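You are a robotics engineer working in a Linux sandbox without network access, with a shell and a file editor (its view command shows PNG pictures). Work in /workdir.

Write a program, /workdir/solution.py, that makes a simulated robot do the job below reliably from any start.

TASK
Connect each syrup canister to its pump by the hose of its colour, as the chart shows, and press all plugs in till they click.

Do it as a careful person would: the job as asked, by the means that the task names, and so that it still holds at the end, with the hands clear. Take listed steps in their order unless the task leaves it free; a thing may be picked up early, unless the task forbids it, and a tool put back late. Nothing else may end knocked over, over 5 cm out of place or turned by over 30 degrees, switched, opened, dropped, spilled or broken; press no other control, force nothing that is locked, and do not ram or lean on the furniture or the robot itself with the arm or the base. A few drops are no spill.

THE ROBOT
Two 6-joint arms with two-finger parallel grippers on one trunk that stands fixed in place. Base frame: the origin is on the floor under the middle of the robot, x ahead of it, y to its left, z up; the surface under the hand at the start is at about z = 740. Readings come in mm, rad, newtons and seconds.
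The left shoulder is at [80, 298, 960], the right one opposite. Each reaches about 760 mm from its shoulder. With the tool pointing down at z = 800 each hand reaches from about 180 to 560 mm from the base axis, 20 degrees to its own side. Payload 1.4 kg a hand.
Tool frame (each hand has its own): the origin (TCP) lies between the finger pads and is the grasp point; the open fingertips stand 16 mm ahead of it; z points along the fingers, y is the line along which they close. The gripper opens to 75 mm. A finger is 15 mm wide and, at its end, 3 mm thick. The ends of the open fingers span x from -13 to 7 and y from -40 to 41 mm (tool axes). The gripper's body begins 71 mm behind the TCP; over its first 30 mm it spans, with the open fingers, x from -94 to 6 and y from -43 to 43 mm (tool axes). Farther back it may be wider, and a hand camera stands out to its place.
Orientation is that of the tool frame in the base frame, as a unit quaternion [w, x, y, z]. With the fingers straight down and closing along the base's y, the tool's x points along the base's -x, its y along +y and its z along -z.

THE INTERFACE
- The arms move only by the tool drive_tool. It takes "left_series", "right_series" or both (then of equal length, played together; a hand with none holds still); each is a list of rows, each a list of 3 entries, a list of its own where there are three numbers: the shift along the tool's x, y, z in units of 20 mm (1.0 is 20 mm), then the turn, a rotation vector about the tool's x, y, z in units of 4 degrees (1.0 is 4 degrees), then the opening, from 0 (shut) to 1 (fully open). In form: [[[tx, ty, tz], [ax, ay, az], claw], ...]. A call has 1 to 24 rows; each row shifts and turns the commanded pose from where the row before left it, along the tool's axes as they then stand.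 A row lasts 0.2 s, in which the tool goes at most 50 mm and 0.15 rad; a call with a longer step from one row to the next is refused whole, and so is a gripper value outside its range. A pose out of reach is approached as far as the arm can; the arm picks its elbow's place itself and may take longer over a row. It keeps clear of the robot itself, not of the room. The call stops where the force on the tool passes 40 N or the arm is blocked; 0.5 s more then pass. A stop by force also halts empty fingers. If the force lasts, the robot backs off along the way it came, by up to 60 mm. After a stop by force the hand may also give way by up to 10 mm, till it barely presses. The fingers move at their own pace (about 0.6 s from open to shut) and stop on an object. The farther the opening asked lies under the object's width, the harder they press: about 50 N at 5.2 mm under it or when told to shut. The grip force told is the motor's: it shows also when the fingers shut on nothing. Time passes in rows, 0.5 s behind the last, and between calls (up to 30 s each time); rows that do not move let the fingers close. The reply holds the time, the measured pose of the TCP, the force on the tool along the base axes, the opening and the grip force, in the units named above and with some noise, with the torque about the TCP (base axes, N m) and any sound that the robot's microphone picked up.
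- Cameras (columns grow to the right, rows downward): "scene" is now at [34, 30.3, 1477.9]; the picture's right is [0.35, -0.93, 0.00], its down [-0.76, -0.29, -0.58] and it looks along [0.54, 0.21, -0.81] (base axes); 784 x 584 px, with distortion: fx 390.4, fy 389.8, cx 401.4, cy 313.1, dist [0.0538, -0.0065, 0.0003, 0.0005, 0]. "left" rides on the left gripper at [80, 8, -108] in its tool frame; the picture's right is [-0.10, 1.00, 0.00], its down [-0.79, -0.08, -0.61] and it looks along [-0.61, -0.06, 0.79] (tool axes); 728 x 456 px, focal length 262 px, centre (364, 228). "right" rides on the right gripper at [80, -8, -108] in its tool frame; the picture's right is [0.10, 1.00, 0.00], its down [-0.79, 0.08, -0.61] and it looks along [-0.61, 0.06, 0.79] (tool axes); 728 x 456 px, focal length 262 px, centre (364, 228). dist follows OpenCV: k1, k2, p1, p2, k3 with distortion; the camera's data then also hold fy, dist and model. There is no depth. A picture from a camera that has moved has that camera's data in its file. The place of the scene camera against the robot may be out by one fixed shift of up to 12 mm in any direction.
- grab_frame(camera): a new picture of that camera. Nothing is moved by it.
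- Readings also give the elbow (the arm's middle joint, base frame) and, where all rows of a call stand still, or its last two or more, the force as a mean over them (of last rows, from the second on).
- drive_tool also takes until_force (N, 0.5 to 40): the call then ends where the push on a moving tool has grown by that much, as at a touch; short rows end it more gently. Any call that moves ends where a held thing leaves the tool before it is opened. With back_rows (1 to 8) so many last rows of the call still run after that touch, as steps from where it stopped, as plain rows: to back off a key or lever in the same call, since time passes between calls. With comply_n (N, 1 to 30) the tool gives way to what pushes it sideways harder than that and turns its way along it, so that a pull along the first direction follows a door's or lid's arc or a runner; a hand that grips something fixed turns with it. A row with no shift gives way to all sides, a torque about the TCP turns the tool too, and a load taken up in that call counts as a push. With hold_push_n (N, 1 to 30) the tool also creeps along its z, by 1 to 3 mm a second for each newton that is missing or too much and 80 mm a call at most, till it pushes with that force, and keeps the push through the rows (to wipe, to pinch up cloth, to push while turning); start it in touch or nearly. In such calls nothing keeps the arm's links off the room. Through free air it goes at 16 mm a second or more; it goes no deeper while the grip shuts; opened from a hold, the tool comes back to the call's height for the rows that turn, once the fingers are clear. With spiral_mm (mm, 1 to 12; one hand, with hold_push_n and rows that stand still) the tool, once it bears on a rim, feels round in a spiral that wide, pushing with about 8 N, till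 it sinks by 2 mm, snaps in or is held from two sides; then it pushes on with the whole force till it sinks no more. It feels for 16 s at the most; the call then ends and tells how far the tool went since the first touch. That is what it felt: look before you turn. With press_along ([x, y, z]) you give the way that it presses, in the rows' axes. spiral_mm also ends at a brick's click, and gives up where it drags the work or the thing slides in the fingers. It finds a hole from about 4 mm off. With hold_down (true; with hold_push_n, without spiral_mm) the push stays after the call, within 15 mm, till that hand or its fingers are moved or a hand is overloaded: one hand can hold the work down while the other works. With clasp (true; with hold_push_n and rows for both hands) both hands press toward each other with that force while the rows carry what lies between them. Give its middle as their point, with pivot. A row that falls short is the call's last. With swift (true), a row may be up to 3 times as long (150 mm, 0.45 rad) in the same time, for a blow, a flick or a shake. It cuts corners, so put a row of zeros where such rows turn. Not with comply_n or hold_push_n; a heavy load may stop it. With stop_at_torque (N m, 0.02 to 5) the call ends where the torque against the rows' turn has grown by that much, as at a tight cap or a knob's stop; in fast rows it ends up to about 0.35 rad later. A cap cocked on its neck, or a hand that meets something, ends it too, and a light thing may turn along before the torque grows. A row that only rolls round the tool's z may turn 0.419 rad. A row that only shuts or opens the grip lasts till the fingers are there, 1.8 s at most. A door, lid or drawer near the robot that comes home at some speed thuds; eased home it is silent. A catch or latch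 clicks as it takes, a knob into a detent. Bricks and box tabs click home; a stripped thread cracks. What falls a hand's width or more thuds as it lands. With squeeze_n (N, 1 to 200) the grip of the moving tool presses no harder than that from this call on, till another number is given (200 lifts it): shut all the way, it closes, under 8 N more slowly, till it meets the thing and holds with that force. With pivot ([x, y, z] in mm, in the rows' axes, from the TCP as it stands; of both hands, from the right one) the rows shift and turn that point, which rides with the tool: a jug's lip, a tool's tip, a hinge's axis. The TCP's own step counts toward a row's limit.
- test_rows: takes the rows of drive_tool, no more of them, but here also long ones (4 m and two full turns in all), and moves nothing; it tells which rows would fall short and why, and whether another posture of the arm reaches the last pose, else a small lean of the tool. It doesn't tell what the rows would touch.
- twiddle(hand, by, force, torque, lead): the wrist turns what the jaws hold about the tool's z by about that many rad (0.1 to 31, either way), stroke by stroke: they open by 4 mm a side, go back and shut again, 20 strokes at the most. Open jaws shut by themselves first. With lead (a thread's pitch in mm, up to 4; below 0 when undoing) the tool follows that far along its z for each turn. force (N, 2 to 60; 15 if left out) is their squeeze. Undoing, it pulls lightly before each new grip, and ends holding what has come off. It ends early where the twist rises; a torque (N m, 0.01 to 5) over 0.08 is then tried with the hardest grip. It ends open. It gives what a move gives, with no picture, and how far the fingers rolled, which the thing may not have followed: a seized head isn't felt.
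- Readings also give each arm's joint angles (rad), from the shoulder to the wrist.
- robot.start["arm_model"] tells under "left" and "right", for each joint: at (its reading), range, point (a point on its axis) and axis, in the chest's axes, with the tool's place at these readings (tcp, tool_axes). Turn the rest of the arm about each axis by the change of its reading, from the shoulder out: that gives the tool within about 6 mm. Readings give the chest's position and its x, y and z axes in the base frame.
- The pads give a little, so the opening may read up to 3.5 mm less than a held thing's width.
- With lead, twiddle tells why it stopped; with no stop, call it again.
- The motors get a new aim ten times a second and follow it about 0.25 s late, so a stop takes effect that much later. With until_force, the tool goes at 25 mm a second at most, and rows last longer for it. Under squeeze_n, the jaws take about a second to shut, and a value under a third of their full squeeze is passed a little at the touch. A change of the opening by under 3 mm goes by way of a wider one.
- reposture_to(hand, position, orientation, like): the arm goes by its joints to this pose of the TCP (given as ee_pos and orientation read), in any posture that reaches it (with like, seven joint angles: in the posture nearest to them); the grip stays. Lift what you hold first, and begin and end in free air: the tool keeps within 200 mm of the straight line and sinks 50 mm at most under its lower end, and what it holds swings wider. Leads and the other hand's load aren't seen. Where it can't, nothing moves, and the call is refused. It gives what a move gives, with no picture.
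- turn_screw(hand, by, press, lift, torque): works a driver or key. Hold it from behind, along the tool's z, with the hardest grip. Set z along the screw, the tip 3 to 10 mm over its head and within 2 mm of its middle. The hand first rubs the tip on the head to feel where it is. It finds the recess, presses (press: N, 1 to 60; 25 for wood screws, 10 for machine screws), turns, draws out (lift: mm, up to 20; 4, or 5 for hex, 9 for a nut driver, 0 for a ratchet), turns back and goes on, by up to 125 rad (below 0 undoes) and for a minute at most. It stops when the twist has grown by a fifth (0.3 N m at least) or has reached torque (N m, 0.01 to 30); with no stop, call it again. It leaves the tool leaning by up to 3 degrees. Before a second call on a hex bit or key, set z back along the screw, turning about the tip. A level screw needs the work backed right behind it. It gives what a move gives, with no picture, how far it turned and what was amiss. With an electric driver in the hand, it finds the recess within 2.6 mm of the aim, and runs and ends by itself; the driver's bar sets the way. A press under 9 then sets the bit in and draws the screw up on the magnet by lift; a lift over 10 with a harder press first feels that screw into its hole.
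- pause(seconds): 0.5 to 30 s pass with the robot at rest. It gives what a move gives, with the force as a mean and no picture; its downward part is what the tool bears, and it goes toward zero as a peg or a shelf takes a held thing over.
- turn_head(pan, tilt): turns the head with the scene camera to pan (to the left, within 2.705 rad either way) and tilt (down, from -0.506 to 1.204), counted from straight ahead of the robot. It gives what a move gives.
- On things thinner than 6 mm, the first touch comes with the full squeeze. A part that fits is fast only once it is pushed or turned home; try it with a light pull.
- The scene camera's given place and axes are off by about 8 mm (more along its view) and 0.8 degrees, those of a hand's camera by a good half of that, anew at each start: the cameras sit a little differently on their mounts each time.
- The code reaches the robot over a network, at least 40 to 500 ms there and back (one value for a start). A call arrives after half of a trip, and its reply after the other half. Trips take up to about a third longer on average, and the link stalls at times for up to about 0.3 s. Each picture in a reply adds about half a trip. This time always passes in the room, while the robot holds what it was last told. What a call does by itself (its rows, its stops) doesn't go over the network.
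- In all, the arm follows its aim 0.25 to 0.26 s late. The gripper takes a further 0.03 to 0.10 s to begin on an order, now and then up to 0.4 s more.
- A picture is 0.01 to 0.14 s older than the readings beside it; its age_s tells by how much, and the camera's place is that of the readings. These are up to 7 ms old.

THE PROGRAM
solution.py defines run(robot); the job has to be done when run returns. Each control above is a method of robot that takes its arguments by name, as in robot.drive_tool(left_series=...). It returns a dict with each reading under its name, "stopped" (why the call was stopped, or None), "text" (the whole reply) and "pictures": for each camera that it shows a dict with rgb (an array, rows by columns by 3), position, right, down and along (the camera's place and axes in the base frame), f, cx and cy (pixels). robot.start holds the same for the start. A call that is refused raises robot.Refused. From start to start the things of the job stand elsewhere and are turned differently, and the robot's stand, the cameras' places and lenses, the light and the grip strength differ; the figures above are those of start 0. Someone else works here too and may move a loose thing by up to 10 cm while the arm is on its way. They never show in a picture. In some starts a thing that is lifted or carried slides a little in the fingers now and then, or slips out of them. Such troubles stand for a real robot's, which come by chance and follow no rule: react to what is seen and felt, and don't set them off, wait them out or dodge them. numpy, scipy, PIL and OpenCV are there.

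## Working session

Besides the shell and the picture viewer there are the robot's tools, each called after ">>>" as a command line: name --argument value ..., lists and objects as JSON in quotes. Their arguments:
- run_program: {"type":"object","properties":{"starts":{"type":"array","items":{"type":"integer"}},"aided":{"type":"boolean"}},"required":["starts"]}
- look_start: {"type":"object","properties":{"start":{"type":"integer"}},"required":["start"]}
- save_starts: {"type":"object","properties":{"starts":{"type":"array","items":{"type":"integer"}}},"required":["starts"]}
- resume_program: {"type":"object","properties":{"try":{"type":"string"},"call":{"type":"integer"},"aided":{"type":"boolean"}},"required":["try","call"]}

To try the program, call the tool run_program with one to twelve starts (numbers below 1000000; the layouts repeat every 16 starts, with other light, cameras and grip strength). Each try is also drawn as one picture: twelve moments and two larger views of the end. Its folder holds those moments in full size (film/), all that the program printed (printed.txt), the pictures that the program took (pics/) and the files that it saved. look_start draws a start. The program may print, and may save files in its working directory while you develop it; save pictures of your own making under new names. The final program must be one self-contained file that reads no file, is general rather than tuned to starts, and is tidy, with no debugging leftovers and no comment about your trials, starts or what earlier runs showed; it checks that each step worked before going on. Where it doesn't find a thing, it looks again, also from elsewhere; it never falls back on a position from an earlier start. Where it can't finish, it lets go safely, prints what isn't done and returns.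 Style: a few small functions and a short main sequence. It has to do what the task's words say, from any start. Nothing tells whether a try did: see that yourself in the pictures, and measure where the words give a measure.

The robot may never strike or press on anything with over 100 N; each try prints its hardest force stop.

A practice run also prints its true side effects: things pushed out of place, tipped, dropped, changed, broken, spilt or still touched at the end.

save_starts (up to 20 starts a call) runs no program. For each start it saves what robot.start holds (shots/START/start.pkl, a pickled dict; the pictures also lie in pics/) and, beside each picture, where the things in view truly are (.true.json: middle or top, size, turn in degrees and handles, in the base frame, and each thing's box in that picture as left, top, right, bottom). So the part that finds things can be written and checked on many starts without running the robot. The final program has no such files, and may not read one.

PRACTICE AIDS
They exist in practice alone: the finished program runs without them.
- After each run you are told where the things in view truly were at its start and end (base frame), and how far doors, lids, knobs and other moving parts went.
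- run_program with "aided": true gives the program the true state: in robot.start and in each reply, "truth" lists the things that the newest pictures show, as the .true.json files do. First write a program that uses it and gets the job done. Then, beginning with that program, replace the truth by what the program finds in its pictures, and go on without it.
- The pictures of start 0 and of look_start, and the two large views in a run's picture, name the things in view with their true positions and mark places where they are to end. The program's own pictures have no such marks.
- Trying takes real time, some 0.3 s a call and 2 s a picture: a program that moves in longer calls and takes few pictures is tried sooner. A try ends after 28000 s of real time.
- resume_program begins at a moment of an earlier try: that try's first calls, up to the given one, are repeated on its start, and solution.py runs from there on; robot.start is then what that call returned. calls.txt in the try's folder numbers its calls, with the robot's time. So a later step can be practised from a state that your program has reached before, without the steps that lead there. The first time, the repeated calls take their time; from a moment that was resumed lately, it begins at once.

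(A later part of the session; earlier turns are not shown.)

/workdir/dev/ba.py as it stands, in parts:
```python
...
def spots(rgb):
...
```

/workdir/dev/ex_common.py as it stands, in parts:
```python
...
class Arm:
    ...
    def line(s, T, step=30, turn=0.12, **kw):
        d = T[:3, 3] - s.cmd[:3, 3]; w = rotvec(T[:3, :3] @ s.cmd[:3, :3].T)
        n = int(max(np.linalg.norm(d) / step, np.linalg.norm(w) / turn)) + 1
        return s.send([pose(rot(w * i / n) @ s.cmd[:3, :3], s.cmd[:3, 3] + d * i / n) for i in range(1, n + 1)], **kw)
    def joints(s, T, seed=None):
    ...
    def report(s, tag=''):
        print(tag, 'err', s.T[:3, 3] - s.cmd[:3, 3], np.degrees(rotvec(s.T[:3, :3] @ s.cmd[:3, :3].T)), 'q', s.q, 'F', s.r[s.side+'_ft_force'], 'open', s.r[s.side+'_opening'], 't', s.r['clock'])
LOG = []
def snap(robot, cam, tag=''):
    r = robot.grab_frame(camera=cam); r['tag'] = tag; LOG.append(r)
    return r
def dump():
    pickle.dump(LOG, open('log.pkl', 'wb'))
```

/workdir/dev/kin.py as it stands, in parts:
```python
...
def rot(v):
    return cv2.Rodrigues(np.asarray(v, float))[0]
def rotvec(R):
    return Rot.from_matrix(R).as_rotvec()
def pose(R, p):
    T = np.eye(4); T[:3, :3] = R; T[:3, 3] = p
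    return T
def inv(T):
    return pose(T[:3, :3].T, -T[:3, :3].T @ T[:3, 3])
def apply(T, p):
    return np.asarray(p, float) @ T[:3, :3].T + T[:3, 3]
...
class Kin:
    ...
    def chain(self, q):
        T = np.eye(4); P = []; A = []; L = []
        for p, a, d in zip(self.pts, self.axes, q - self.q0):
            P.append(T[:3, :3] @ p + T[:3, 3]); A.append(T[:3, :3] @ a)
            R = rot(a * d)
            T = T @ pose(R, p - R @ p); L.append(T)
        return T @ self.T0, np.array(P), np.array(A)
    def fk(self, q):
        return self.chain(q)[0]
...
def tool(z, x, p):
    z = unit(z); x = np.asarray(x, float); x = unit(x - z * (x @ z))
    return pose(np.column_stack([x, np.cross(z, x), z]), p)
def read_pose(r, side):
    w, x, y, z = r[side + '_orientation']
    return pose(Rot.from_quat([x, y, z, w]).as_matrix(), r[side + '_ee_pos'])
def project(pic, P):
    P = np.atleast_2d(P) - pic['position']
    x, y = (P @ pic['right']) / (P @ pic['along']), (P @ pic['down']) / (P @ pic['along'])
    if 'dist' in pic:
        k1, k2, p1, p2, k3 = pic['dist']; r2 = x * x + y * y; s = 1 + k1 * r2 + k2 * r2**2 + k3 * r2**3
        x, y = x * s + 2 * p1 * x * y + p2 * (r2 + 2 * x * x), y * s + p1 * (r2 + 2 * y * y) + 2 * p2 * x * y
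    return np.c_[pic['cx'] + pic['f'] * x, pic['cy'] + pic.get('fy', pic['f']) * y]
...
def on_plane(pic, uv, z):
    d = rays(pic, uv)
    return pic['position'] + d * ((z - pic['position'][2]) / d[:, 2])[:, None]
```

```bash
cd /workdir/dev && cat > ba2.py <<'EOF'
from ba import *
import json
def model(x):
    pitch,dx,dz=x
    return np.array([[0,(2.5-i)*pitch,0] for i in range(6)]+[[dx,(2.5-i)*pitch,dz] for i in range(6)])
def moved(p,v):
    R=rot(v[:3]); q=dict(p); q['position']=p['position']+v[3:]
    for k in ['right','down','along']: q[k]=R@p[k]
    return q
def find_unit(p):
    S=spots(p['rgb'])[:,:2]; P=on_plane(p,S,800); best=(0,)
    M=model([55.5,88,68])
    for a in range(len(S)):
      for b in range(len(S)):
        d=P[a]-P[b]
        if abs(d[1]-56)>4 or abs(d[0])>15: continue
        R=rot([0,0,np.arctan2(-d[0],d[1])])
        for i in range(5):
          U=pose(R,P[a]-R@M[i]); D=np.linalg.norm(project(p,apply(U,M))[:,None]-S[None],axis=2)
          sc=np.exp(-(D.min(1)/3)**2).sum()
          if sc>best[0]: best=(sc,U,D)
    sc,U,D=best; ok=D.min(1)<4
    return U,np.nonzero(ok)[0],S[D.argmin(1)[ok]]
if __name__=='__main__':
  obs=[]
  for s in range(16):
    p=pickle.load(open(f'../shots/{s}/start.pkl','rb'))['pictures']['scene']
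    U,idx,uv=find_unit(p); print(s,U[:3,3],np.degrees(rotvec(U[:3,:3]))[2].round(1),idx)
    obs.append((p,U,idx,uv))
  def res(x):
    r=[]
    for j,(p,U,idx,uv) in enumerate(obs):
      v=x[4+9*j:13+9*j]
      M=apply(pose(rot([0,0,v[6]])@U[:3,:3],[U[0,3]+v[7],U[1,3]+v[8],x[3]]),model(x[:3]))
      r+=[((project(moved(p,v[:6]),M[idx])-uv)/0.06).ravel(),v[:3]/0.008,v[3:6]/6]
    return np.concatenate(r)
  s=least_squares(res,np.r_[55.5,88,68,800,np.zeros(9*16)],loss='soft_l1')
  print(s.x[:4]); print(np.median(np.abs(s.fun)))
  for j in range(16): v=s.x[4+9*j:13+9*j]; print(j,np.degrees(v[:3]),v[3:6],obs[j][1][:2,3]+v[7:9],np.degrees(rotvec(obs[j][1][:3,:3])[2]+v[6]).round(1))
EOF
python3 ba2.py
```

```text
0 [409.01 241.65 800.  ] -0.8 [ 0  1  2  3  4  5  8  9 10 11]
1 [398.84 227.38 800.  ] -0.6 [ 0  1  2  3  4  5  6  7  8  9 10 11]
2 [402.36 120.58 800.  ] -0.0 [ 0  2  3  4  5  8  9 10 11]
3 [395.29 273.88 800.  ] -0.0 [ 0  1  2  3  4  5  6  7  8  9 10 11]
4 [419.88 231.28 800.  ] 0.9 [ 0  1  2  3  4  5  7  8  9 10 11]
5 [353.07  62.85 800.  ] -0.4 [ 0  1  2  3  4  5  7  8  9 10]
6 [417.66 -79.76 800.  ] -0.5 [ 0  1  2  3  4  5  6  7  8  9 10 11]
7 [475.67 226.19 800.  ] -0.7 [ 0  1  2  3  4  5  7  8  9 10 11]
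8 [406.16  10.05 800.  ] 1.0 [ 0  1  2  3  4  5  6  7  8  9 10]
9 [347.61 170.76 800.  ] 0.8 [ 0  1  2  3  4  5  6  7  8  9 10 11]
10 [443.7  272.42 800.  ] 0.1 [ 0  2  3  4  5  7  8  9 10 11]
11 [445.41 233.92 800.  ] -0.4 [ 0  1  2  3  4  5  6  7  8  9 10 11]
12 [402.07 227.47 800.  ] 0.4 [ 0  1  2  3  4  5  6  7  8  9 10 11]
13 [404.11  11.8  800.  ] 0.6 [ 1  3  4  5  9 10 11]
14 [412.15  28.27 800.  ] 1.0 [ 0  1  2  3  4  6  7  8  9 10]
15 [453.08 278.97 800.  ] -1.2 [ 0  1  2  3  4  5  6  7  8  9 10 11]
[   6.8    10.95    7.85 1386.47]
0.2287885801067091
0 [-1.12  0.93  0.  ] [  0.    -0.   -10.36] [76.89 53.79] -0.1
1 [-0.61 -0.46 -0.  ] [-0.    0.    2.12] [66.2  47.61] -0.2
2 [-0.58 -0.03 -0.  ] [-0.    0.    0.99] [74.2  24.32] 0.3
3 [ 0.17 -0.56 -0.  ] [ 0.  -0.   2.6] [61.79 62.79] -0.1
4 [0.15 1.33 0.  ] [-0.   -0.   -2.54] [70.85 46.88] 0.7
5 [ 0.05 -0.04  0.  ] [-0.    0.    0.87] [62.75 19.08] -0.4
6 [-0.27  0.38 -0.  ] [ 0.    0.   -2.44] [ 73.63 -13.1 ] -0.2
7 [-0.06  0.17 -0.  ] [-0.   -0.   -3.71] [81.55 50.44] -0.5
8 [ 0.4  -0.06  0.  ] [0.   0.   1.55] [73.59  7.61] 0.6
9 [ 0.82  0.33 -0.  ] [0.   0.   3.86] [60.57 36.79] 0.4
10 [ 0.1  -0.36 -0.  ] [0.   0.   0.71] [78.36 58.9 ] 0.2
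11 [-0.78 -0.24 -0.  ] [-0.   -0.    3.08] [71.6  46.18] 0.2
12 [-0.24 -0.39  0.  ] [-0.   -0.    1.29] [66.35 53.44] 0.6
13 [ 0.38  0.1  -0.  ] [ 0.    0.   -0.11] [74.89  5.76] 0.3
14 [0.02 0.3  0.  ] [ 0.   -0.   -0.56] [72.99  7.52] 1.0
15 [-0.48 -0.4  -0.  ] [-0.   -0.   -2.19] [77.48 59.4 ] -0.6
```

```bash
cd /workdir/dev && cat > kin2.py <<'EOF'
from kin import *
def rx(a): c,s=np.cos(a),np.sin(a); return np.array([[1,0,0],[0,c,-s],[0,s,c]])
def ry(a): c,s=np.cos(a),np.sin(a); return np.array([[c,0,s],[0,1,0],[-s,0,c]])
def rz(a): c,s=np.cos(a),np.sin(a); return np.array([[c,-s,0],[s,c,0],[0,0,1]])
class Kin2(Kin):
    def __init__(self,start,side):
        super().__init__(start,side)
        T,P,A=self.chain(np.array([0,0,.5,.5,.5,0])*np.pi)
        self.sign=A[0,2].round(); self.base=np.array([P[0,0],P[0,1],P[1,2]]); self.off=P[1,0]-P[0,0]
        self.upper=P[2,2]-P[1,2]; self.fore=(P[3]-P[2])[[0,2]]; self.link=P[3,2]-P[4,2]
        self.wrist=apply(inv(T),[P[5,0],P[5,1],P[4,2]])
    def solve(self,T):
        W=apply(T,self.wrist)-self.base
        az=np.arctan2(W[1],W[0]); R=rz(-az)@T[:3,:3]; z=R[:,2]
        side=np.arcsin(np.clip(z[1],-1,1)); pitch=np.arctan2(-z[0],-z[2])
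        x=(ry(pitch)@rx(side)).T@R[:,0]; roll=np.arctan2(-x[1],-x[0])
        r=np.hypot(W[0],W[1])-self.off+self.link*np.sin(pitch); h=W[2]+self.link*np.cos(pitch)
        d=np.hypot(r,h); f=np.hypot(*self.fore)
        c=(d*d-self.upper**2-f*f)/(2*self.upper*f)
        if abs(c)>1: return None
        bend=np.arccos(c); q2=np.arctan2(r,h)-np.arctan2(f*np.sin(bend),self.upper+f*np.cos(bend))
        q3=bend+np.arctan2(self.fore[1],self.fore[0])
        return np.array([self.sign*az,q2,q3,pitch+np.pi-q2-q3,np.pi/2-self.sign*side,-self.sign*(roll)])
    def margin(self,T):
        q=self.solve(T)
        if q is None: return -9
        return min((q-self.lo).min(),(self.hi-q).min(),q[2]-0.45)
def grasp_pose(p,pin,back,alpha):
    # pin: pin direction, back: unit vector normal to the pin that points to the hand
    a=np.radians(alpha); pin=np.array(pin,float); back=np.array(back,float)
    z=np.cos(a)*pin-abs(np.sin(a))*back; x=np.sin(a)*pin+np.sign(a)*np.cos(a)*back
    T=tool(z,x,p); T[:3,3]-=T[:3,:3]@[-3,0,11]
    return T
if __name__=='__main__':
    import pickle
    np.set_printoptions(precision=2,suppress=True,linewidth=200)
    d=pickle.load(open('../shots/0/start.pkl','rb'))
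    for side in ['left','right']:
        k=Kin2(d,side); print(k.wrist,k.base,k.off,k.upper,k.fore,k.link)
        for i in range(3):
            q=np.array([0,.4,1.6,.5,1.57,0])+np.random.uniform(-.6,.6,6); print(k.solve(k.fk(q))-q)
    k=Kin2(d,'left')
    for alpha in [55,-55]:
      for z in [812,877]:
        print('insert alpha',alpha,'z',z,' columns: finger azimuth relative to radial -180..180')
        for r in range(250,800,50):
            print(r,''.join('#' if min(k.margin(grasp_pose([60+r,300,z+h],[0,0,-1],[-np.cos(a),-np.sin(a),0],alpha)) for h in (0,40))>0.08 else '.' for a in np.radians(np.arange(-180,181,10))))
    for alpha in [55,65,90,115,-55,-90]:
        print('pick alpha',alpha,' columns: pin azimuth relative to radial')
        for r in range(150,800,50):
            print(r,''.join('#' if min(k.margin(grasp_pose([60+r,300,746+h],[np.cos(a),np.sin(a),0],[0,0,1],alpha)) for h in (0,40))>0.08 else '.' for a in np.radians(np.arange(-180,181,10))))
EOF
python3 kin2.py
```

```text
[ -43.93   -0.02 -166.32] [ 60.  300.1 960. ] 20.01049081801719 264.00932604556033 [245.02  60.04] 74.03813397182284
[-0. -0.  0. -0. -0. -0.]
[-0. -0.  0. -0. -0. -0.]
[-0. -0.  0. -0. -0. -0.]
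[ -43.93   -0.07 -166.21] [  60.  -299.9  960. ] 19.999911791064847 264.05023819536177 [245.04  59.97] 74.05198114312952
[-0. -0.  0. -0. -0. -0.]
[-0. -0.  0. -0. -0. -0.]
[-0. -0.  0. -0.  0. -0.]
insert alpha 55 z 812  columns: finger azimuth relative to radial -180..180
250 ...........####.......####...........
300 ..........########.########..........
350 ..........#################..........
400 ..........#################..........
450 ..........#################..........
500 ..........#################..........
550 ...........###############...........
600 ............#############............
650 ..............#########..............
700 .................###.................
750 .....................................
insert alpha 55 z 877  columns: finger azimuth relative to radial -180..180
250 ...........###############...........
300 ..........#################..........
350 ..........#################..........
400 ..........#################..........
450 ..........#################..........
500 ...........###############...........
550 ............#############............
600 .............###########.............
650 ...............#######...............
700 .....................................
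750 .....................................
insert alpha -55 z 812  columns: finger azimuth relative to radial -180..180
250 .......########.......########.......
300 ........######.........######........
350 .........#####.........#####.........
400 .........####...........####.........
450 ..........###...........###..........
500 ..........###...........###..........
550 ...........##...........##...........
600 .....................................
650 .....................................
700 .....................................
750 .....................................
insert alpha -55 z 877  columns: finger azimuth relative to radial -180..180
250 .........######.......######.........
300 .........#####.........#####.........
350 .........#####.........#####.........
400 ..........###...........###..........
450 ..........###...........###..........
500 ...........##...........##...........
550 ...........##...........##...........
600 .....................................
650 .....................................
700 .....................................
750 .....................................
pick alpha 55  columns: pin azimuth relative to radial
150 ##############.........##############
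200 ##############.........##############
250 ###############.......###############
300 ..############.........############..
350 .....#########.........#########.....
400 .......######...........######.......
450 ........#####...........#####........
500 ..........###...........###..........
550 ...........##...........##...........
600 ............#...........#............
650 .....................................
700 .....................................
750 .....................................
pick alpha 65  columns: pin azimuth relative to radial
150 #############...........#############
200 ##############.........##############
250 ##############.........##############
300 ##############.........##############
350 #############...........#############
400 .....########...........########.....
450 .......######...........######.......
500 .........####...........####.........
550 ...........##...........##...........
600 .....................................
650 .....................................
700 .....................................
750 .....................................
pick alpha 90  columns: pin azimuth relative to radial
150 #############...........#############
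200 #############...........#############
250 #############...........#############
300 #############...........#############
350 ############.............############
400 ############.............############
450 ############.............############
500 ......######.............######......
550 .....................................
600 .....................................
650 .....................................
700 .....................................
750 .....................................
pick alpha 115  columns: pin azimuth relative to radial
150 ......####.................####......
200 ###########...............###########
250 ###########...............###########
300 ###########...............###########
350 ###########...............###########
400 ###########...............###########
450 ###########...............###########
500 ###########...............###########
550 #######.......................#######
600 .....................................
650 .....................................
700 .....................................
750 .....................................
pick alpha -55  columns: pin azimuth relative to radial
150 ..........###...........###..........
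200 .........######.......######.........
250 .........###################.........
300 .........###################.........
350 .........###################.........
400 ........#####################........
450 ........#####################........
500 .........###################.........
550 ...........###############...........
600 ..............#########..............
650 .....................................
700 .....................................
750 .....................................
pick alpha -90  columns: pin azimuth relative to radial
150 ......#########################......
200 ......#########################......
250 ......#########################......
300 ......#########################......
350 .......#######################.......
400 .......#######################.......
450 .......#######################.......
500 .......######...........######.......
550 .....................................
600 .....................................
650 .....................................
700 .....................................
750 .....................................
```

```bash
cd /workdir/dev && python3 -c "
from kin import *
import pickle
np.set_printoptions(precision=0,suppress=True)
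p=pickle.load(open('../shots/14/start.pkl','rb'))['pictures']['scene']
for z in [740,800,850,893]:
    print(z,on_plane(p,[[215,1030-584],[592,1047-584],[175,970-584],[657,992-584],[108,1131-584],[699,1160-584],[399,1110-584]],z).tolist().__repr__()[:0],on_plane(p,[[215,1030-584],[592,1047-584],[175,970-584],[657,992-584],[108,1131-584],[399,1110-584]],z)[:,:2].ravel())
print(on_plane(p,[[180,762-584],[588,771-584],[657,992-584],[118,935-584]],740))
p=pickle.load(open('../shots/11/start.pkl','rb'))['pictures']['scene']
print(on_plane(p,np.array([[1003,645],[1460,752],[1449,1038],[884,862],[1075,733],[1243,766]])-[784,584],740))
p=pickle.load(open('../shots/10/start.pkl','rb'))['pictures']['scene']
print(on_plane(p,np.array([[652,806],[635,1070],[185,900],[512,840]])-[0,584],740))
for z in [950,1000,1050]: print(on_plane(p,np.array([[365,681],[552,709]])-[0,584],z))
p=pickle.load(open('../shots/9/start.pkl','rb'))['pictures']['scene']
print(on_plane(p,np.array([[1454,186],[1470,458],[830,337],[1245,245]])-[784,0],740))
for z in [950,1000,1050]: print(on_plane(p,np.array([[1087,44],[1291,97]])-[784,0],z))
"
```

```text
740  [  62.  402.   81. -385.  181.  535.  204. -549. -110.  531.  -55.    4.]
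800  [  59.  369.   77. -353.  169.  492.  189. -503.  -99.  488.  -48.    4.]
850  [  56.  342.   73. -326.  158.  455.  177. -465.  -89.  451.  -43.    4.]
893  [  54.  318.   70. -303.  149.  424.  167. -432.  -81.  420.  -38.    4.]
[[ 853.  784.  740.]
 [ 901. -543.  740.]
 [ 204. -549.  740.]
 [ 257.  700.  740.]]
[[ 925.  865.  740.]
 [ 910. -385.  740.]
 [ 223. -391.  740.]
 [ 216.  752.  740.]
 [ 685.  534.  740.]
 [ 714.  101.  740.]]
[[ 901. -327.  740.]
 [ 231. -336.  740.]
 [ 219.  631.  740.]
 [ 662.  -18.  740.]]
[[820. 438. 950.]
 [874.   0. 950.]]
[[ 743.  399. 1000.]
 [ 792.    3. 1000.]]
[[ 667.  359. 1050.]
 [ 711.    6. 1050.]]
[[ 835. -458.  740.]
 [ 191. -458.  740.]
 [ 118.  775.  740.]
 [ 545.    5.  740.]]
[[825. 440. 950.]
 [766. -16. 950.]]
[[ 746.  399. 1000.]
 [ 693.  -13. 1000.]]
[[ 668.  357. 1050.]
 [ 621.  -10. 1050.]]
```

```bash
cd /workdir/dev && cat > ex2.py <<'EOF'
def hand_points(T):
    return apply(T, [[0,0,16],[0,50,-62],[0,-50,-62],[-94,45,-71],[-94,-45,-71],[100,0,-110],[-44,0,-166],[0,40,16],[0,-40,16]])
def run(robot):
    rng = np.random.default_rng(1)
    arms = {s: Arm(robot, s) for s in ['left','right']}
    K = {s: Kin2(robot.start, s) for s in arms}
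    U, idx, uv = find_unit(robot.start['pictures']['scene'])
    park = {'left': tool([0,0,-1],[0,-1,0],[110,560,1010]), 'right': tool([0,0,-1],[0,1,0],[110,-560,1010])}
    for s in arms:
        arms[s].line(pose(arms[s].cmd[:3,:3], np.r_[arms[s].cmd[:2,3], 1010])); arms[s].joints(park[s]); arms[s].report()
    snap(robot,'scene')
    def ok(k, T):
        P = hand_points(T); L = apply(inv(U), P)
        return all(l[0] < 190 and (p[2] > 900 or (l[0] < -70 and p[2] > 800 and p[0] > 200) or (abs(l[1]) > 200 and p[2] > 800 and p[0] > 200)) and (p[2] > 960 or p[0] > 200) for p, l in zip(P, L))
    for s, A in arms.items():
        k = K[s]; n = 0
        for it in range(20000):
            if n >= 24: break
            az = rng.uniform(-1.3, 1.3); el = rng.uniform(0.5, 2.0)
            R = rz(az) @ ry(el - np.pi/2) @ rz(rng.normal(0, .3) if el < 1 else rng.uniform(-1.5,1.5)) @ np.diag([-1, 1, -1])
            T = pose(R, U[:3,3] + [rng.uniform(-150, 110), rng.uniform(-300, 300), rng.uniform(50, 220)])
            if k.margin(T) < .1 or not ok(k, T): continue
            c = apply(T, [80, 0, -108]); H = (apply(U, model([56,90,65])) - c) @ (R @ ry(-0.657))
            u, v = H[:,1]/H[:,2]*262, H[:,0]/H[:,2]*262
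            vis = (H[:,2] > 50) & (H[:,2] < 330) & (abs(u) < 350) & (abs(v) < 220) & ((v > 35) | (abs(u) > 200) | ((abs(u) < 55) & (v > -85))) & (c[2] - apply(U, model([56,90,65]))[:,2] > .25*np.linalg.norm(H,axis=1))
            if vis[:6].sum() < 3 or vis[6:].sum() < 3: continue
            a, b = k.solve(A.cmd), k.solve(T)
            if not all(ok(k, k.fk(a + (b-a)*t)) for t in np.linspace(.1, 1, 12)): continue
            r = A.joints(T, b); n += 1
            g = snap(robot, s); g['read'] = r; g['cmd'] = A.cmd; g['side'] = s
        print(s, n, it)
        A.line(pose(A.cmd[:3,:3], np.r_[A.cmd[:2,3], 1000])); A.joints(park[s])
    LOG.append(robot.start); dump()
EOF
cat > mk.sh <<'EOF'
#!/bin/bash
# concatenates files, drops local imports and __main__ parts
python3 - "$@" <<'PY'
import sys,re
out=''
for f in sys.argv[1:]:
    t=open('/workdir/dev/'+f).read().split("if __name__=='__main__':")[0]
    out+=re.sub(r'^from \w+ import \*\n','',t,flags=re.M)+'\n'
open('/workdir/solution.py','w').write(out)
PY
EOF
chmod +x mk.sh; ./mk.sh kin.py kin2.py ba.py ba2.py ex_common.py ex2.py
```

```text
(no output)
```

>>> run_program --starts '[8,13,6]'

```text
start 8: the program ran to its end; ended at 185 s after 107 calls; force stops 0; side effects: none; picture: runs/003_start8/film.png
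truly, at the start (base frame, mm): yellow hose middle [425.0, 362.0, 743.0]; yellow hose plug middle [280.0, 338.0, 746.0], turned -96.0 degrees; yellow hose plug middle [563.0, 308.0, 746.0], turned -96.0 degrees; orange hose middle [393.0, -410.0, 743.0]; orange hose plug middle [245.0, -412.0, 746.0], turned -74.0 degrees; orange hose plug middle [519.0, -334.0, 746.0], turned -74.0 degrees; green hose middle [525.0, -246.0, 745.0]; green hose plug middle [395.0, -179.0, 747.0], turned -101.0 degrees; green hose plug middle [671.0, -233.0, 746.0], turned -101.0 degrees; red hose middle [450.0, 472.0, 743.0]; red hose plug middle [304.0, 447.0, 746.0], turned -96.0 degrees; red hose plug middle [588.0, 419.0, 746.0], turned -96.0 degrees; blue hose middle [358.0, 263.0, 743.0]; blue hose plug middle [224.0, 202.0, 746.0], turned -81.0 degrees; blue hose plug middle [505.0, 248.0, 746.0], turned -81.0 degrees; purple hose middle [401.0, -185.0, 743.0]
truly, at the end (base frame, mm): yellow hose middle [425.0, 362.0, 743.0]; yellow hose plug middle [280.0, 338.0, 746.0], turned -96.0 degrees; yellow hose plug middle [563.0, 308.0, 746.0], turned -96.0 degrees; orange hose middle [393.0, -410.0, 743.0]; orange hose plug middle [245.0, -412.0, 746.0], turned -74.0 degrees; orange hose plug middle [519.0, -334.0, 746.0], turned -74.0 degrees; green hose middle [525.0, -246.0, 745.0]; green hose plug middle [395.0, -179.0, 747.0], turned -101.0 degrees; green hose plug middle [671.0, -233.0, 746.0], turned -101.0 degrees; red hose middle [450.0, 472.0, 743.0]; red hose plug middle [304.0, 447.0, 746.0], turned -96.0 degrees; red hose plug middle [588.0, 419.0, 746.0], turned -96.0 degrees; blue hose middle [358.0, 263.0, 743.0]; blue hose plug middle [224.0, 202.0, 746.0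], turned -81.0 degrees; blue hose plug middle [505.0, 248.0, 746.0], turned -81.0 degrees; purple hose middle [401.0, -185.0, 743.0]
 err [ 0.7   1.   -1.99] [ 0.08 -0.08  0.16] q [-1.41  0.14  1.56  1.44  1.57  0.17] F [0.6, 3.8, 2.5] open 74.9 t 4.4
 err [-0.4   2.29 -2.06] [ 0.    0.   -0.08] q [-1.41  0.13  1.57  1.44  1.57  0.16] F [0.0, 0.8, -0.2] open 75.2 t 8.9
left 24 307
right 24 498

start 13: the program ran to its end; ended at 172 s after 107 calls; force stops 0; side effects: none; picture: runs/003_start13/film.png
truly, at the start (base frame, mm): yellow hose middle [514.0, 294.0, 745.0]; yellow hose plug middle [369.0, 266.0, 747.0], turned -96.0 degrees; yellow hose plug middle [654.0, 246.0, 746.0], turned -93.0 degrees; orange hose middle [407.0, -389.0, 743.0]; orange hose plug middle [267.0, -329.0, 746.0], turned -94.0 degrees; orange hose plug middle [559.0, -396.0, 746.0], turned -115.0 degrees; green hose middle [442.0, -203.0, 743.0]; green hose plug middle [297.0, -174.0, 746.0], turned -86.0 degrees; green hose plug middle [581.0, -153.0, 746.0], turned -86.0 degrees; red hose middle [367.0, 395.0, 743.0]; red hose plug middle [240.0, 319.0, 746.0], turned -75.0 degrees; red hose plug middle [515.0, 394.0, 746.0], turned -75.0 degrees; blue hose middle [417.0, 295.0, 743.0]; blue hose plug middle [277.0, 247.0, 746.0], turned -87.0 degrees; purple hose middle [507.0, -307.0, 743.0]; purple hose plug middle [367.0, -259.0, 746.0], turned -94.0 degrees
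truly, at the end (base frame, mm): yellow hose middle [514.0, 294.0, 745.0]; yellow hose plug middle [369.0, 266.0, 747.0], turned -96.0 degrees; yellow hose plug middle [654.0, 246.0, 746.0], turned -93.0 degrees; orange hose middle [407.0, -389.0, 743.0]; orange hose plug middle [267.0, -329.0, 746.0], turned -94.0 degrees; orange hose plug middle [559.0, -396.0, 746.0], turned -115.0 degrees; green hose middle [442.0, -203.0, 743.0]; green hose plug middle [297.0, -174.0, 746.0], turned -86.0 degrees; red hose middle [367.0, 395.0, 743.0]; red hose plug middle [240.0, 319.0, 746.0], turned -75.0 degrees; red hose plug middle [515.0, 394.0, 746.0], turned -75.0 degrees; blue hose middle [417.0, 295.0, 743.0]; blue hose plug middle [277.0, 247.0, 746.0], turned -87.0 degrees; blue hose plug middle [561.0, 263.0, 746.0], turned -87.0 degrees; purple hose middle [507.0, -307.0, 743.0]; purple hose plug middle [367.0, -259.0, 746.0], turned -94.0 degrees
 err [ 0.1 -1.1 -0.7] [-0.24  0.08 -0.  ] q [-1.41  0.14  1.56  1.45  1.57  0.16] F [-0.5, -4.1, -2.0] open 75.0 t 5.0
 err [-0.3 -0.4  3.6] [-0.73  0.08  0.16] q [-1.41  0.13  1.55  1.45  1.58  0.16] F [0.2, -0.3, 1.4] open 75.0 t 9.1
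left 24 307
right 24 498

start 6: the program ran to its end; ended at 191 s after 108 calls; force stops 0; side effects: none; picture: runs/003_start6/film.png
truly, at the start (base frame, mm): yellow hose middle [494.0, 185.0, 745.0]; yellow hose plug middle [352.0, 146.0, 747.0], turned -88.0 degrees; yellow hose plug middle [636.0, 146.0, 746.0], turned -90.0 degrees; orange hose middle [442.0, -485.0, 743.0]; orange hose plug middle [295.0, -468.0, 746.0], turned -81.0 degrees; orange hose plug middle [577.0, -424.0, 746.0], turned -81.0 degrees; green hose middle [443.0, -267.0, 755.0]; green hose plug middle [283.0, -275.0, 747.0], turned -76.0 degrees; red hose middle [387.0, 332.0, 743.0]; red hose plug middle [241.0, 311.0, 746.0], turned -97.0 degrees; red hose plug middle [524.0, 276.0, 746.0], turned -97.0 degrees; blue hose middle [360.0, 157.0, 743.0]; blue hose plug middle [233.0, 81.0, 746.0], turned -75.0 degrees; blue hose plug middle [508.0, 157.0, 746.0], turned -74.0 degrees; purple hose middle [496.0, -417.0, 746.0]; purple hose plug middle [377.0, -326.0, 746.0], turned -112.0 degrees
truly, at the end (base frame, mm): yellow hose middle [494.0, 185.0, 745.0]; yellow hose plug middle [352.0, 146.0, 747.0], turned -88.0 degrees; yellow hose plug middle [636.0, 146.0, 746.0], turned -90.0 degrees; orange hose middle [442.0, -485.0, 743.0]; orange hose plug middle [295.0, -468.0, 746.0], turned -81.0 degrees; orange hose plug middle [577.0, -424.0, 746.0], turned -81.0 degrees; green hose middle [443.0, -267.0, 755.0]; green hose plug middle [283.0, -275.0, 747.0], turned -76.0 degrees; red hose middle [387.0, 332.0, 743.0]; red hose plug middle [241.0, 311.0, 746.0], turned -97.0 degrees; red hose plug middle [524.0, 276.0, 746.0], turned -97.0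 degrees; blue hose middle [360.0, 157.0, 743.0]; blue hose plug middle [233.0, 81.0, 746.0], turned -75.0 degrees; blue hose plug middle [508.0, 157.0, 746.0], turned -74.0 degrees; purple hose middle [496.0, -417.0, 746.0]; purple hose plug middle [377.0, -326.0, 746.0], turned -112.0 degrees
 err [ 0.5  -0.48 -0.5 ] [-0.08  0.24 -0.4 ] q [-1.4   0.14  1.55  1.45  1.57  0.16] F [0.4, -1.5, -1.2] open 74.8 t 4.4
 err [ 0.01 -1.41 -1.36] [0.33 0.16 0.16] q [-1.41  0.15  1.55  1.45  1.57  0.16] F [1.1, -2.5, 1.5] open 75.2 t 8.8
left 24 617
right 24 433
```

```bash
ls /workdir/runs
```

```text
002_start12
003_start13
003_start6
003_start8
```

```bash
cd /workdir/dev && ls . ../runs && cat > cal1.py <<'EOF'
from kin2 import *
from ba2 import *
import sys
M=model([56,90,65])
def cam_pose(p):
    return pose(Rot.from_matrix(np.column_stack([p['right'],p['down'],p['along']])).as_matrix(),p['position'])
def proj(C,P,f=262.,c=(364,228)):
    Q=apply(inv(C),P); return Q[:,:2]/Q[:,2:]*f+c
def bump(C,v):
    return C@pose(rot(v[:3]),v[3:])
def match(p,U):
    S=spots(p['rgb']); S=S[S[:,2]>=5][:,:2]; C=cam_pose(p); P=apply(U,M); uv=proj(C,P)
    Jm=np.stack([(proj(bump(C,np.eye(6)[i]*1e-4),P)-uv)/1e-4 for i in range(6)],-1)
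    Pr=np.diag([.05]*3+[12]*3)**2
    D=np.linalg.norm(uv[:,None]-S[None],axis=2); z=apply(inv(C),P)[:,2]
    pairs=[(a,b) for a,b in zip(*np.nonzero(D<50)) if z[a]>20]
    best=(0,)
    for i,(a,b) in enumerate(pairs):
        for c,d in pairs[:i]:
            if a==c or b==d: continue
            ia,ib=[a,c],[b,d]
            for tol in (6,3,1.5):
                Jj=Jm[ia].reshape(-1,6); e=(S[ib]-uv[ia]).ravel()
                v=Pr@Jj.T@np.linalg.solve(Jj@Pr@Jj.T+.3**2*np.eye(len(e)),e)
                cost=v@np.linalg.solve(Pr,v)
                if cost>25: ia=[]; break
                E=np.linalg.norm((uv+Jm@v)[:,None]-S[None],axis=2); ia=list(np.nonzero(E.min(1)<tol)[0]); ib=list(E.argmin(1)[ia])
                if len(ia)<3: break
            if len(ia)>=3 and len(ia)-cost/8>best[0]: best=(len(ia)-cost/8,ia,ib,v)
    if best[0]==0: return None
    _,ia,ib,v=best
    for tol in (2,1,0.6):
        s=least_squares(lambda v:np.r_[((proj(bump(C,v),P[ia])-S[ib])/.1).ravel(),v/np.sqrt(np.diag(Pr))],v,loss='soft_l1'); v=s.x
        E=np.linalg.norm(proj(bump(C,v),P)[:,None]-S[None],axis=2); ia=list(np.nonzero(E.min(1)<tol)[0]); ib=list(E.argmin(1)[ia])
        if len(ia)<3: return None
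    return ia,S[ib],v,E.min(1)[ia]
if __name__=='__main__':
  out={}
  for st in [8,13,6]:
    L=pickle.load(open(f'../runs/003_start{st}/log.pkl','rb'))
    U,idx,uv=find_unit(L[0]['pictures']['scene']); U=pose(np.eye(3),U[:3,3])
    obs=[]
    for g in L[1:-1]:
        p=g['pictures'][g['side']]; m=match(p,U)
        if m is None: continue
        q=np.array(g['read'][g['side']+'_joint angles'])[J]
        obs.append(dict(side=g['side'],q=q,T=read_pose(g['read'],g['side']),cmd=g['cmd'],C=cam_pose(p),idx=m[0],uv=m[1],v=m[2]))
        if st==8: print(g['side'],q,len(m[0]),np.degrees(m[2][:3]),m[2][3:],m[3].max().round(2))
    start={k:v for k,v in L[-1].items() if k!='pictures'}
    out[st]=(start,U,obs,{k:v for k,v in L[0]['pictures']['scene'].items() if k!='rgb'},idx,uv); print(st,len(obs))
  pickle.dump(out,open('cal.pkl','wb'))
EOF
time python3 cal1.py
```

```text
.:
ba.py
ba2.py
ex1.py
ex2.py
ex_common.py
kin.py
kin2.py
mk.sh

../runs:
002_start12
003_start13
003_start6
003_start8
left [0.85 0.05 1.72 0.69 1.62 0.07] 6 [-0.75  1.66  0.45] [-15.42   1.43  13.9 ] 0.08
left [ 0.79  0.    1.75  1.13  1.46 -0.52] 9 [0.   1.96 0.9 ] [-8.82  6.08 14.85] 0.07
left [0.87 0.43 1.36 1.   2.17 0.72] 8 [-1.44  1.26 -0.53] [-17.49   1.59   7.11] 0.1
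left [ 0.53  0.66  1.15  1.22  1.52 -0.85] 12 [0.78 1.78 0.65] [-8.22 10.51 13.6 ] 0.16
left [0.78 0.75 0.9  1.25 1.62 0.37] 8 [-1.25  1.47  0.26] [-16.5    0.98  12.53] 0.11
left [ 0.8   0.22  1.88  0.34  1.58 -0.67] 6 [0.42 1.8  0.56] [-8.74  6.12 14.85] 0.07
left [ 0.23 -0.03  1.73  1.25  1.89  0.32] 7 [-1.43  1.21 -0.15] [-17.09   0.53   4.03] 0.04
left [ 0.55 -0.13  2.17  0.54  1.69  0.51] 10 [-1.54  1.26 -0.08] [-16.6   -2.44   8.67] 0.1
left [ 0.6   0.23  1.76  0.73  1.44 -0.2 ] 10 [-0.47  1.93  0.64] [-12.81   3.    14.01] 0.19
left [0.65 0.5  1.15 1.32 1.56 0.01] 12 [-0.77  1.81  0.64] [-15.56   3.87  12.98] 0.1
left [0.98 0.5  1.3  0.73 1.75 0.56] 6 [-1.4   1.06  0.12] [-16.77  -2.73  11.76] 0.1
left [ 0.62  0.34  1.51  0.96  1.46 -0.74] 10 [0.58 1.72 0.73] [-8.61  8.   14.77] 0.12
left [0.38 0.25 1.55 1.31 1.58 1.36] 7 [-1.88 -0.24 -0.83] [-11.86 -10.73   1.99] 0.05
left [0.85 0.48 1.41 0.76 1.44 0.84] 7 [-1.82  0.93  0.1 ] [-15.54  -6.45  12.49] 0.14
left [ 0.53 -0.08  2.1   0.78  1.72  0.94] 7 [-1.72  0.47 -0.46] [-16.17  -5.66   4.55] 0.09
left [0.98 0.56 1.1  1.28 1.96 0.21] 8 [-1.14  1.93  0.11] [-15.41   5.78  11.69] 0.07
left [ 0.81 -0.39  2.28  0.74  2.48  0.31] 9 [-1.45  1.81 -0.61] [-16.02   5.55   5.36] 0.05
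left [0.69 0.56 1.18 1.43 1.72 0.83] 10 [-1.99  0.79 -0.26] [-18.65  -2.98   6.21] 0.07
left [ 0.68  0.11  1.92  0.31  1.73 -0.44] 8 [-0.11  1.82  0.35] [-12.4    5.71  12.81] 0.11
left [ 0.56  0.21  1.9   0.39  1.28 -0.56] 8 [0.28 1.59 0.81] [-10.97   4.12  15.82] 0.13
left [ 0.64  0.41  1.44  1.21  1.53 -1.8 ] 10 [ 1.78  0.83 -0.3 ] [3.54 6.85 7.54] 0.14
left [ 0.6  -0.23  2.26  0.61  2.16  0.47] 10 [-1.48  1.33 -0.47] [-17.14   2.21   4.53] 0.32
left [ 0.74 -0.21  2.07  1.03  1.73  1.89] 8 [-1.38 -0.66 -1.66] [ -9.71 -10.03   0.99] 0.08
left [1.05 0.1  1.86 1.3  2.34 1.54] 9 [-1.86  0.5  -2.02] [-18.43  -0.59   1.68] 0.21
right [ 0.76  0.52  1.41  0.72  1.69 -0.01] 8 [-1.58 -0.98 -1.34] [ 0.54 -3.47  5.74] 0.08
right [0.77 0.03 2.07 0.59 1.73 1.54] 7 [-2.06  1.56  0.87] [-6.79  1.54 10.11] 0.05
right [1.09 0.2  1.74 1.31 2.49 1.41] 10 [-2.51 -0.3   1.76] [-1.8  -5.02  9.06] 0.21
right [ 0.56  0.64  1.05  1.19  1.52 -1.21] 12 [ 1.02 -1.09 -1.55] [4.04 1.69 6.21] 0.1
right [0.53 0.29 1.55 1.13 1.7  0.96] 10 [-2.67  0.61  0.11] [-5.85 -3.26 11.05] 0.44
right [ 1.    0.2   1.64  0.89  1.46 -0.72] 4 [ 0.52 -1.22 -1.73] [4.82 1.49 6.75] 0.02
right [0.94 0.79 0.89 1.29 2.16 1.73] 9 [-1.88  1.3   1.41] [-6.45 -2.63  8.91] 0.14
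right [ 0.76  0.56  1.13  1.34  1.65 -0.27] 11 [-1.09 -1.5  -1.57] [ 3.29 -4.78  8.7 ] 0.08
right [0.78 0.33 1.45 0.87 1.94 1.05] 7 [-2.35  0.32  0.38] [-4.8  -1.08  8.85] 0.08
right [ 0.34  0.01  2.1   0.49  1.36 -0.35] 9 [-1.04 -0.9  -1.82] [-2.24 -0.41  4.65] 0.07
right [0.63 0.74 0.91 1.11 1.68 1.23] 9 [-2.28  0.88  0.41] [-6.15 -1.07 10.61] 0.09
right [ 0.33  0.43  1.66  0.3   0.84 -0.93] 9 [ 0.57 -0.1  -1.86] [1.18 4.67 5.39] 0.06
right [ 0.38  0.38  1.77  0.22  1.18 -0.4 ] 8 [-0.7  -0.72 -1.84] [-2.76  1.18  3.51] 0.08
right [ 0.68  0.09  2.04  0.43  1.3  -0.9 ] 5 [ 0.55 -0.96 -1.83] [2.23 2.4  3.59] 0.09
right [0.55 0.3  1.51 1.2  1.61 1.32] 9 [-2.22  1.32  0.48] [-7.1  -1.43 12.3 ] 0.07
right [0.63 0.2  1.81 1.19 1.9  0.43] 8 [-2.58 -0.97 -0.01] [-2.61 -6.99 11.96] 0.09
right [ 0.65  0.74  0.81  1.34  1.65 -0.83] 8 [ 0.15 -1.51 -1.56] [ 3.91 -0.76  6.27] 0.04
right [0.87 0.41 1.35 1.4  2.15 1.29] 11 [-2.48  0.16  1.17] [-3.58 -5.38 11.03] 0.24
right [ 0.61  0.28  1.72  0.78  1.35 -1.44] 11 [ 1.54 -0.49 -1.57] [3.66 4.52 5.53] 0.06
right [0.66 0.55 1.36 0.81 1.86 1.74] 6 [-1.52  1.72  1.17] [-6.4   2.69 10.33] 0.1
right [ 0.16  0.53  1.31  1.01  1.12 -0.04] 7 [-1.37 -0.48 -1.84] [-4.97 -2.44  6.36] 0.04
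right [0.7  0.28 1.61 0.93 1.56 1.09] 11 [-2.53  0.79 -0.04] [-6.36 -3.33  9.84] 0.07
right [ 0.77  0.56  1.06  1.14  1.72 -0.84] 9 [ 0.25 -1.57 -1.41] [4.49 0.13 5.72] 0.07
right [0.38 0.07 1.86 0.71 1.52 1.33] 6 [-2.12  1.45  0.34] [-6.46  2.29  9.78] 0.04
8 48
13 48
6 48
real	0m11.024s
user	0m10.744s
sys	0m0.289s
```

```bash
cd /workdir/dev && cat > cal2.py <<'EOF'
from cal1 import *
data=pickle.load(open('cal.pkl','rb'))
def grav(k,q):
    T,P,A=k.chain(q)
    masses=[(1.2,(P[1]+P[2])/2,2),(0.9,(P[2]+P[3])/2,3),(0.45,(P[3]+apply(T,k.wrist))/2,4),(0.4,apply(T,k.wrist),5),(0.8,apply(T,[-38,0,-90]),6)]
    return np.array([sum(np.cross(c-P[j],[0,0,-9.81*m])@A[j] for m,c,n in masses if j<n)/1000 for j in range(6)])
def run(st,use,verbose=True):
    start,U,obs,scene,sidx,suv=data[st]
    K={s:Kin2(start,s) for s in ['left','right']}
    for s in K:
        prev=None
        for o in obs:
            if o['side']!=s: continue
            k=K[s]; o['qq']=k.solve(o['T']); o['g']=grav(k,o['qq']); o['mount']=inv(o['T'])@o['C']
            o['dir']=np.sign(o['qq']-prev) if prev is not None else np.zeros(6); prev=o['qq']
            o['lag']=k.solve(o['cmd'])-o['qq']
    def res(x,raw=False):
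        Mm=model(x[4:7]); P=apply(pose(rz(x[3]),U[:3,3]+x[:3]),Mm); r=[]
        for i,s in enumerate(K):
            y=x[7+36*i:43+36*i]
            for o in obs:
                if o['side']!=s: continue
                q=o['qq']+y[:6]+use[0]*y[12:18]*o['g']+use[1]*y[18:24]*o['dir']+use[2]*y[24:30]*np.tanh(o['g']/.1)+use[3]*y[30:36]*(o['qq']-[0,.3,1.6,1,1.57,0])
                C=bump(K[s].fk(q)@o['mount'],y[6:12])
                r.append((proj(C,P[o['idx']])-o['uv']).ravel()/.3)
        if raw: return np.concatenate(r)*.3
        pr=np.r_[[20,20,20,.05,3,3,3],np.tile(np.r_[[.05]*6,[.01]*3,[4]*3,[.02]*6,[.01]*6,[.01]*6,[.02]*6],2)]
        return np.concatenate(r+[(x-x0)/pr])
    x0=np.r_[0,0,0,0,56,90,65,np.zeros(72)]
    s=least_squares(res,x0,x_scale='jac',max_nfev=8); x=s.x
    print(st,use,'rms',res(x,True).std().round(3),'unit',U[:3,3]+x[:3],np.degrees(x[3]).round(2),x[4:7])
    if verbose:
      for i in range(2):
        y=x[7+36*i:43+36*i]; d=np.degrees
        print('   off',d(y[:6]),'mount',d(y[6:9]),y[9:12]); print('      flex',d(y[12:18]),'back',d(y[18:24]),'gback',d(y[24:30]),'scale',y[30:36]*100)
if __name__=='__main__':
  for use in [(0,0,0,0),(1,0,0,0),(1,1,1,0),(1,1,1,1)]:
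    for st in data: run(st,use,use[0]>0 and not use[3])
EOF
time python3 cal2.py
```

```text
8 (0, 0, 0, 0) rms 0.841 unit [408.34  23.71 794.03] 0.44 [56.58 91.5  64.66]
13 (0, 0, 0, 0) rms 0.858 unit [398.57  30.25 797.19] 1.84 [56.35 91.75 63.85]
6 (0, 0, 0, 0) rms 0.849 unit [397.55 -92.56 794.32] -2.18 [56.28 91.39 63.82]
8 (1, 0, 0, 0) rms 0.758 unit [407.7   23.84 794.38] 0.42 [56.43 91.06 64.58]
   off [ 0.03 -0.89  0.36 -1.15  1.61  1.1 ] mount [-0.23 -0.18 -0.05] [-3.15 -4.19  7.12]
      flex [0.   0.05 0.08 0.4  1.5  0.96] back [-0.  0. -0.  0.  0. -0.] gback [ 0. -0. -0. -0.  0.  0.] scale [ 0. -0.  0.  0.  0. -0.]
   off [ 1.04  0.11 -1.58 -1.81  1.25  0.73] mount [-0.01  0.39 -0.5 ] [-0.75 -0.27 10.96]
      flex [-0.    0.03  0.31 -0.05  0.53  5.49] back [0. 0. 0. 0. 0. 0.] gback [0. 0. 0. 0. 0. 0.] scale [0. 0. 0. 0. 0. 0.]
13 (1, 0, 0, 0) rms 0.775 unit [398.03  29.8  797.61] 1.77 [56.23 91.32 63.77]
   off [-1.83  0.18  0.49  2.8   0.98  3.3 ] mount [-0.37  0.08 -0.24] [ 0.02 -1.02  2.48]
      flex [ 0.    0.03 -0.06  0.59  1.36  0.67] back [-0. -0.  0.  0. -0. -0.] gback [-0. -0.  0.  0.  0.  0.] scale [-0. -0.  0.  0. -0. -0.]
   off [ 1.81  0.03 -2.13 -0.97  0.06 -2.68] mount [ 0.46 -0.55  0.81] [  4.35   2.91 -13.15]
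      flex [-0.    0.05  0.35 -0.11  0.55  7.48] back [0. 0. 0. 0. 0. 0.] gback [0. 0. 0. 0. 0. 0.] scale [0. 0. 0. 0. 0. 0.]
6 (1, 0, 0, 0) rms 0.693 unit [396.21 -92.51 795.53] -2.28 [56.07 90.83 63.94]
   off [ 2.34 -0.81  1.68 -2.29 -0.12 -3.22] mount [-0.06  1.07 -0.88] [-4.43 -1.31 -1.76]
      flex [ 0.    0.07 -0.24  0.89  1.08  3.03] back [ 0.  0.  0.  0.  0. -0.] gback [ 0.  0. -0. -0.  0. -0.] scale [-0.  0.  0.  0.  0. -0.]
   off [-1.92 -0.18  0.47  2.79  0.6   0.8 ] mount [-0.18  0.27 -0.57] [-1.41 -2.55 11.02]
      flex [0.   0.07 0.02 0.64 1.26 2.22] back [0. 0. 0. 0. 0. 0.] gback [0. 0. 0. 0. 0. 0.] scale [0. 0. 0. 0. 0. 0.]
8 (1, 1, 1, 0) rms 0.406 unit [409.02  23.83 793.59] 0.42 [56.25 90.85 64.44]
   off [-0.09 -0.38 -0.38 -1.49  1.55  1.09] mount [-0.08 -0.11  0.05] [-3.41 -2.8   6.99]
      flex [0.   0.04 0.21 0.17 0.84 0.08] back [-0.09  0.01  0.01  0.02 -0.02 -0.05] gback [-0.   -0.02 -0.02  0.09  0.1   0.  ] scale [ 0. -0.  0. -0. -0. -0.]
   off [ 1.04  0.54 -1.49 -1.87  1.39  0.88] mount [-0.08  0.51 -0.51] [-1.3  -0.66 11.18]
      flex [-0.    0.02  0.26  0.04  0.39 -0.09] back [-0.11  0.02  0.03  0.02  0.01 -0.08] gback [ 0.    0.02 -0.06 -0.02  0.11 -0.19] scale [0. 0. 0. 0. 0. 0.]
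13 (1, 1, 1, 0) rms 0.396 unit [398.48  28.79 797.04] 1.69 [55.99 90.95 63.39]
   off [-1.77  0.34 -0.56  2.48  0.91  3.08] mount [-0.15  0.33 -0.33] [-0.91  0.02  3.46]
      flex [ 0.    0.03  0.14  0.33  1.06 -0.04] back [-0.12 -0.02 -0.01  0.   -0.01 -0.04] gback [ 0.    0.01 -0.02  0.12  0.12 -0.05] scale [ 0. -0.  0.  0.  0. -0.]
   off [ 1.74  0.04 -0.9  -1.19  0.1  -2.58] mount [ 0.42 -0.53  0.79] [  4.25   2.78 -12.7 ]
      flex [0.   0.06 0.14 0.13 0.26 0.06] back [-0.1  -0.06 -0.04 -0.    0.02 -0.05] gback [-0.    0.   -0.04  0.06  0.14  0.18] scale [0. 0. 0. 0. 0. 0.]
6 (1, 1, 1, 0) rms 0.337 unit [397.95 -91.92 794.39] -2.15 [56.03 90.99 63.63]
   off [ 2.19 -0.04  0.19 -2.5  -0.01 -1.49] mount [ 0.06 -0.03  0.35] [-0.25  0.66 -2.96]
      flex [-0.    0.04  0.02  0.35  0.2  -0.04] back [-0.1  -0.01  0.   -0.   -0.03 -0.01] gback [-0.   -0.    0.01  0.04  0.17 -0.12] scale [ 0. -0. -0. -0.  0. -0.]
   off [-1.94  0.92 -0.2   2.61  0.59 -0.63] mount [-0.15 -0.44  0.57] [ 0.76 -1.64 10.27]
      flex [0.   0.03 0.06 0.45 0.17 0.16] back [-0.11 -0.02  0.01  0.02 -0.02 -0.04] gback [-0.    0.04 -0.01  0.09  0.14  0.34] scale [0. 0. 0. 0. 0. 0.]
8 (1, 1, 1, 1) rms 0.368 unit [410.31  24.46 789.88] 0.46 [56.53 91.37 64.77]
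13 (1, 1, 1, 1) rms 0.379 unit [398.5   29.54 795.96] 1.75 [56.08 91.11 63.51]
6 (1, 1, 1, 1) rms 0.32 unit [397.69 -93.01 794.65] -2.27 [56.14 91.12 63.78]
real	0m38.607s
user	0m44.199s
sys	0m0.080s
```

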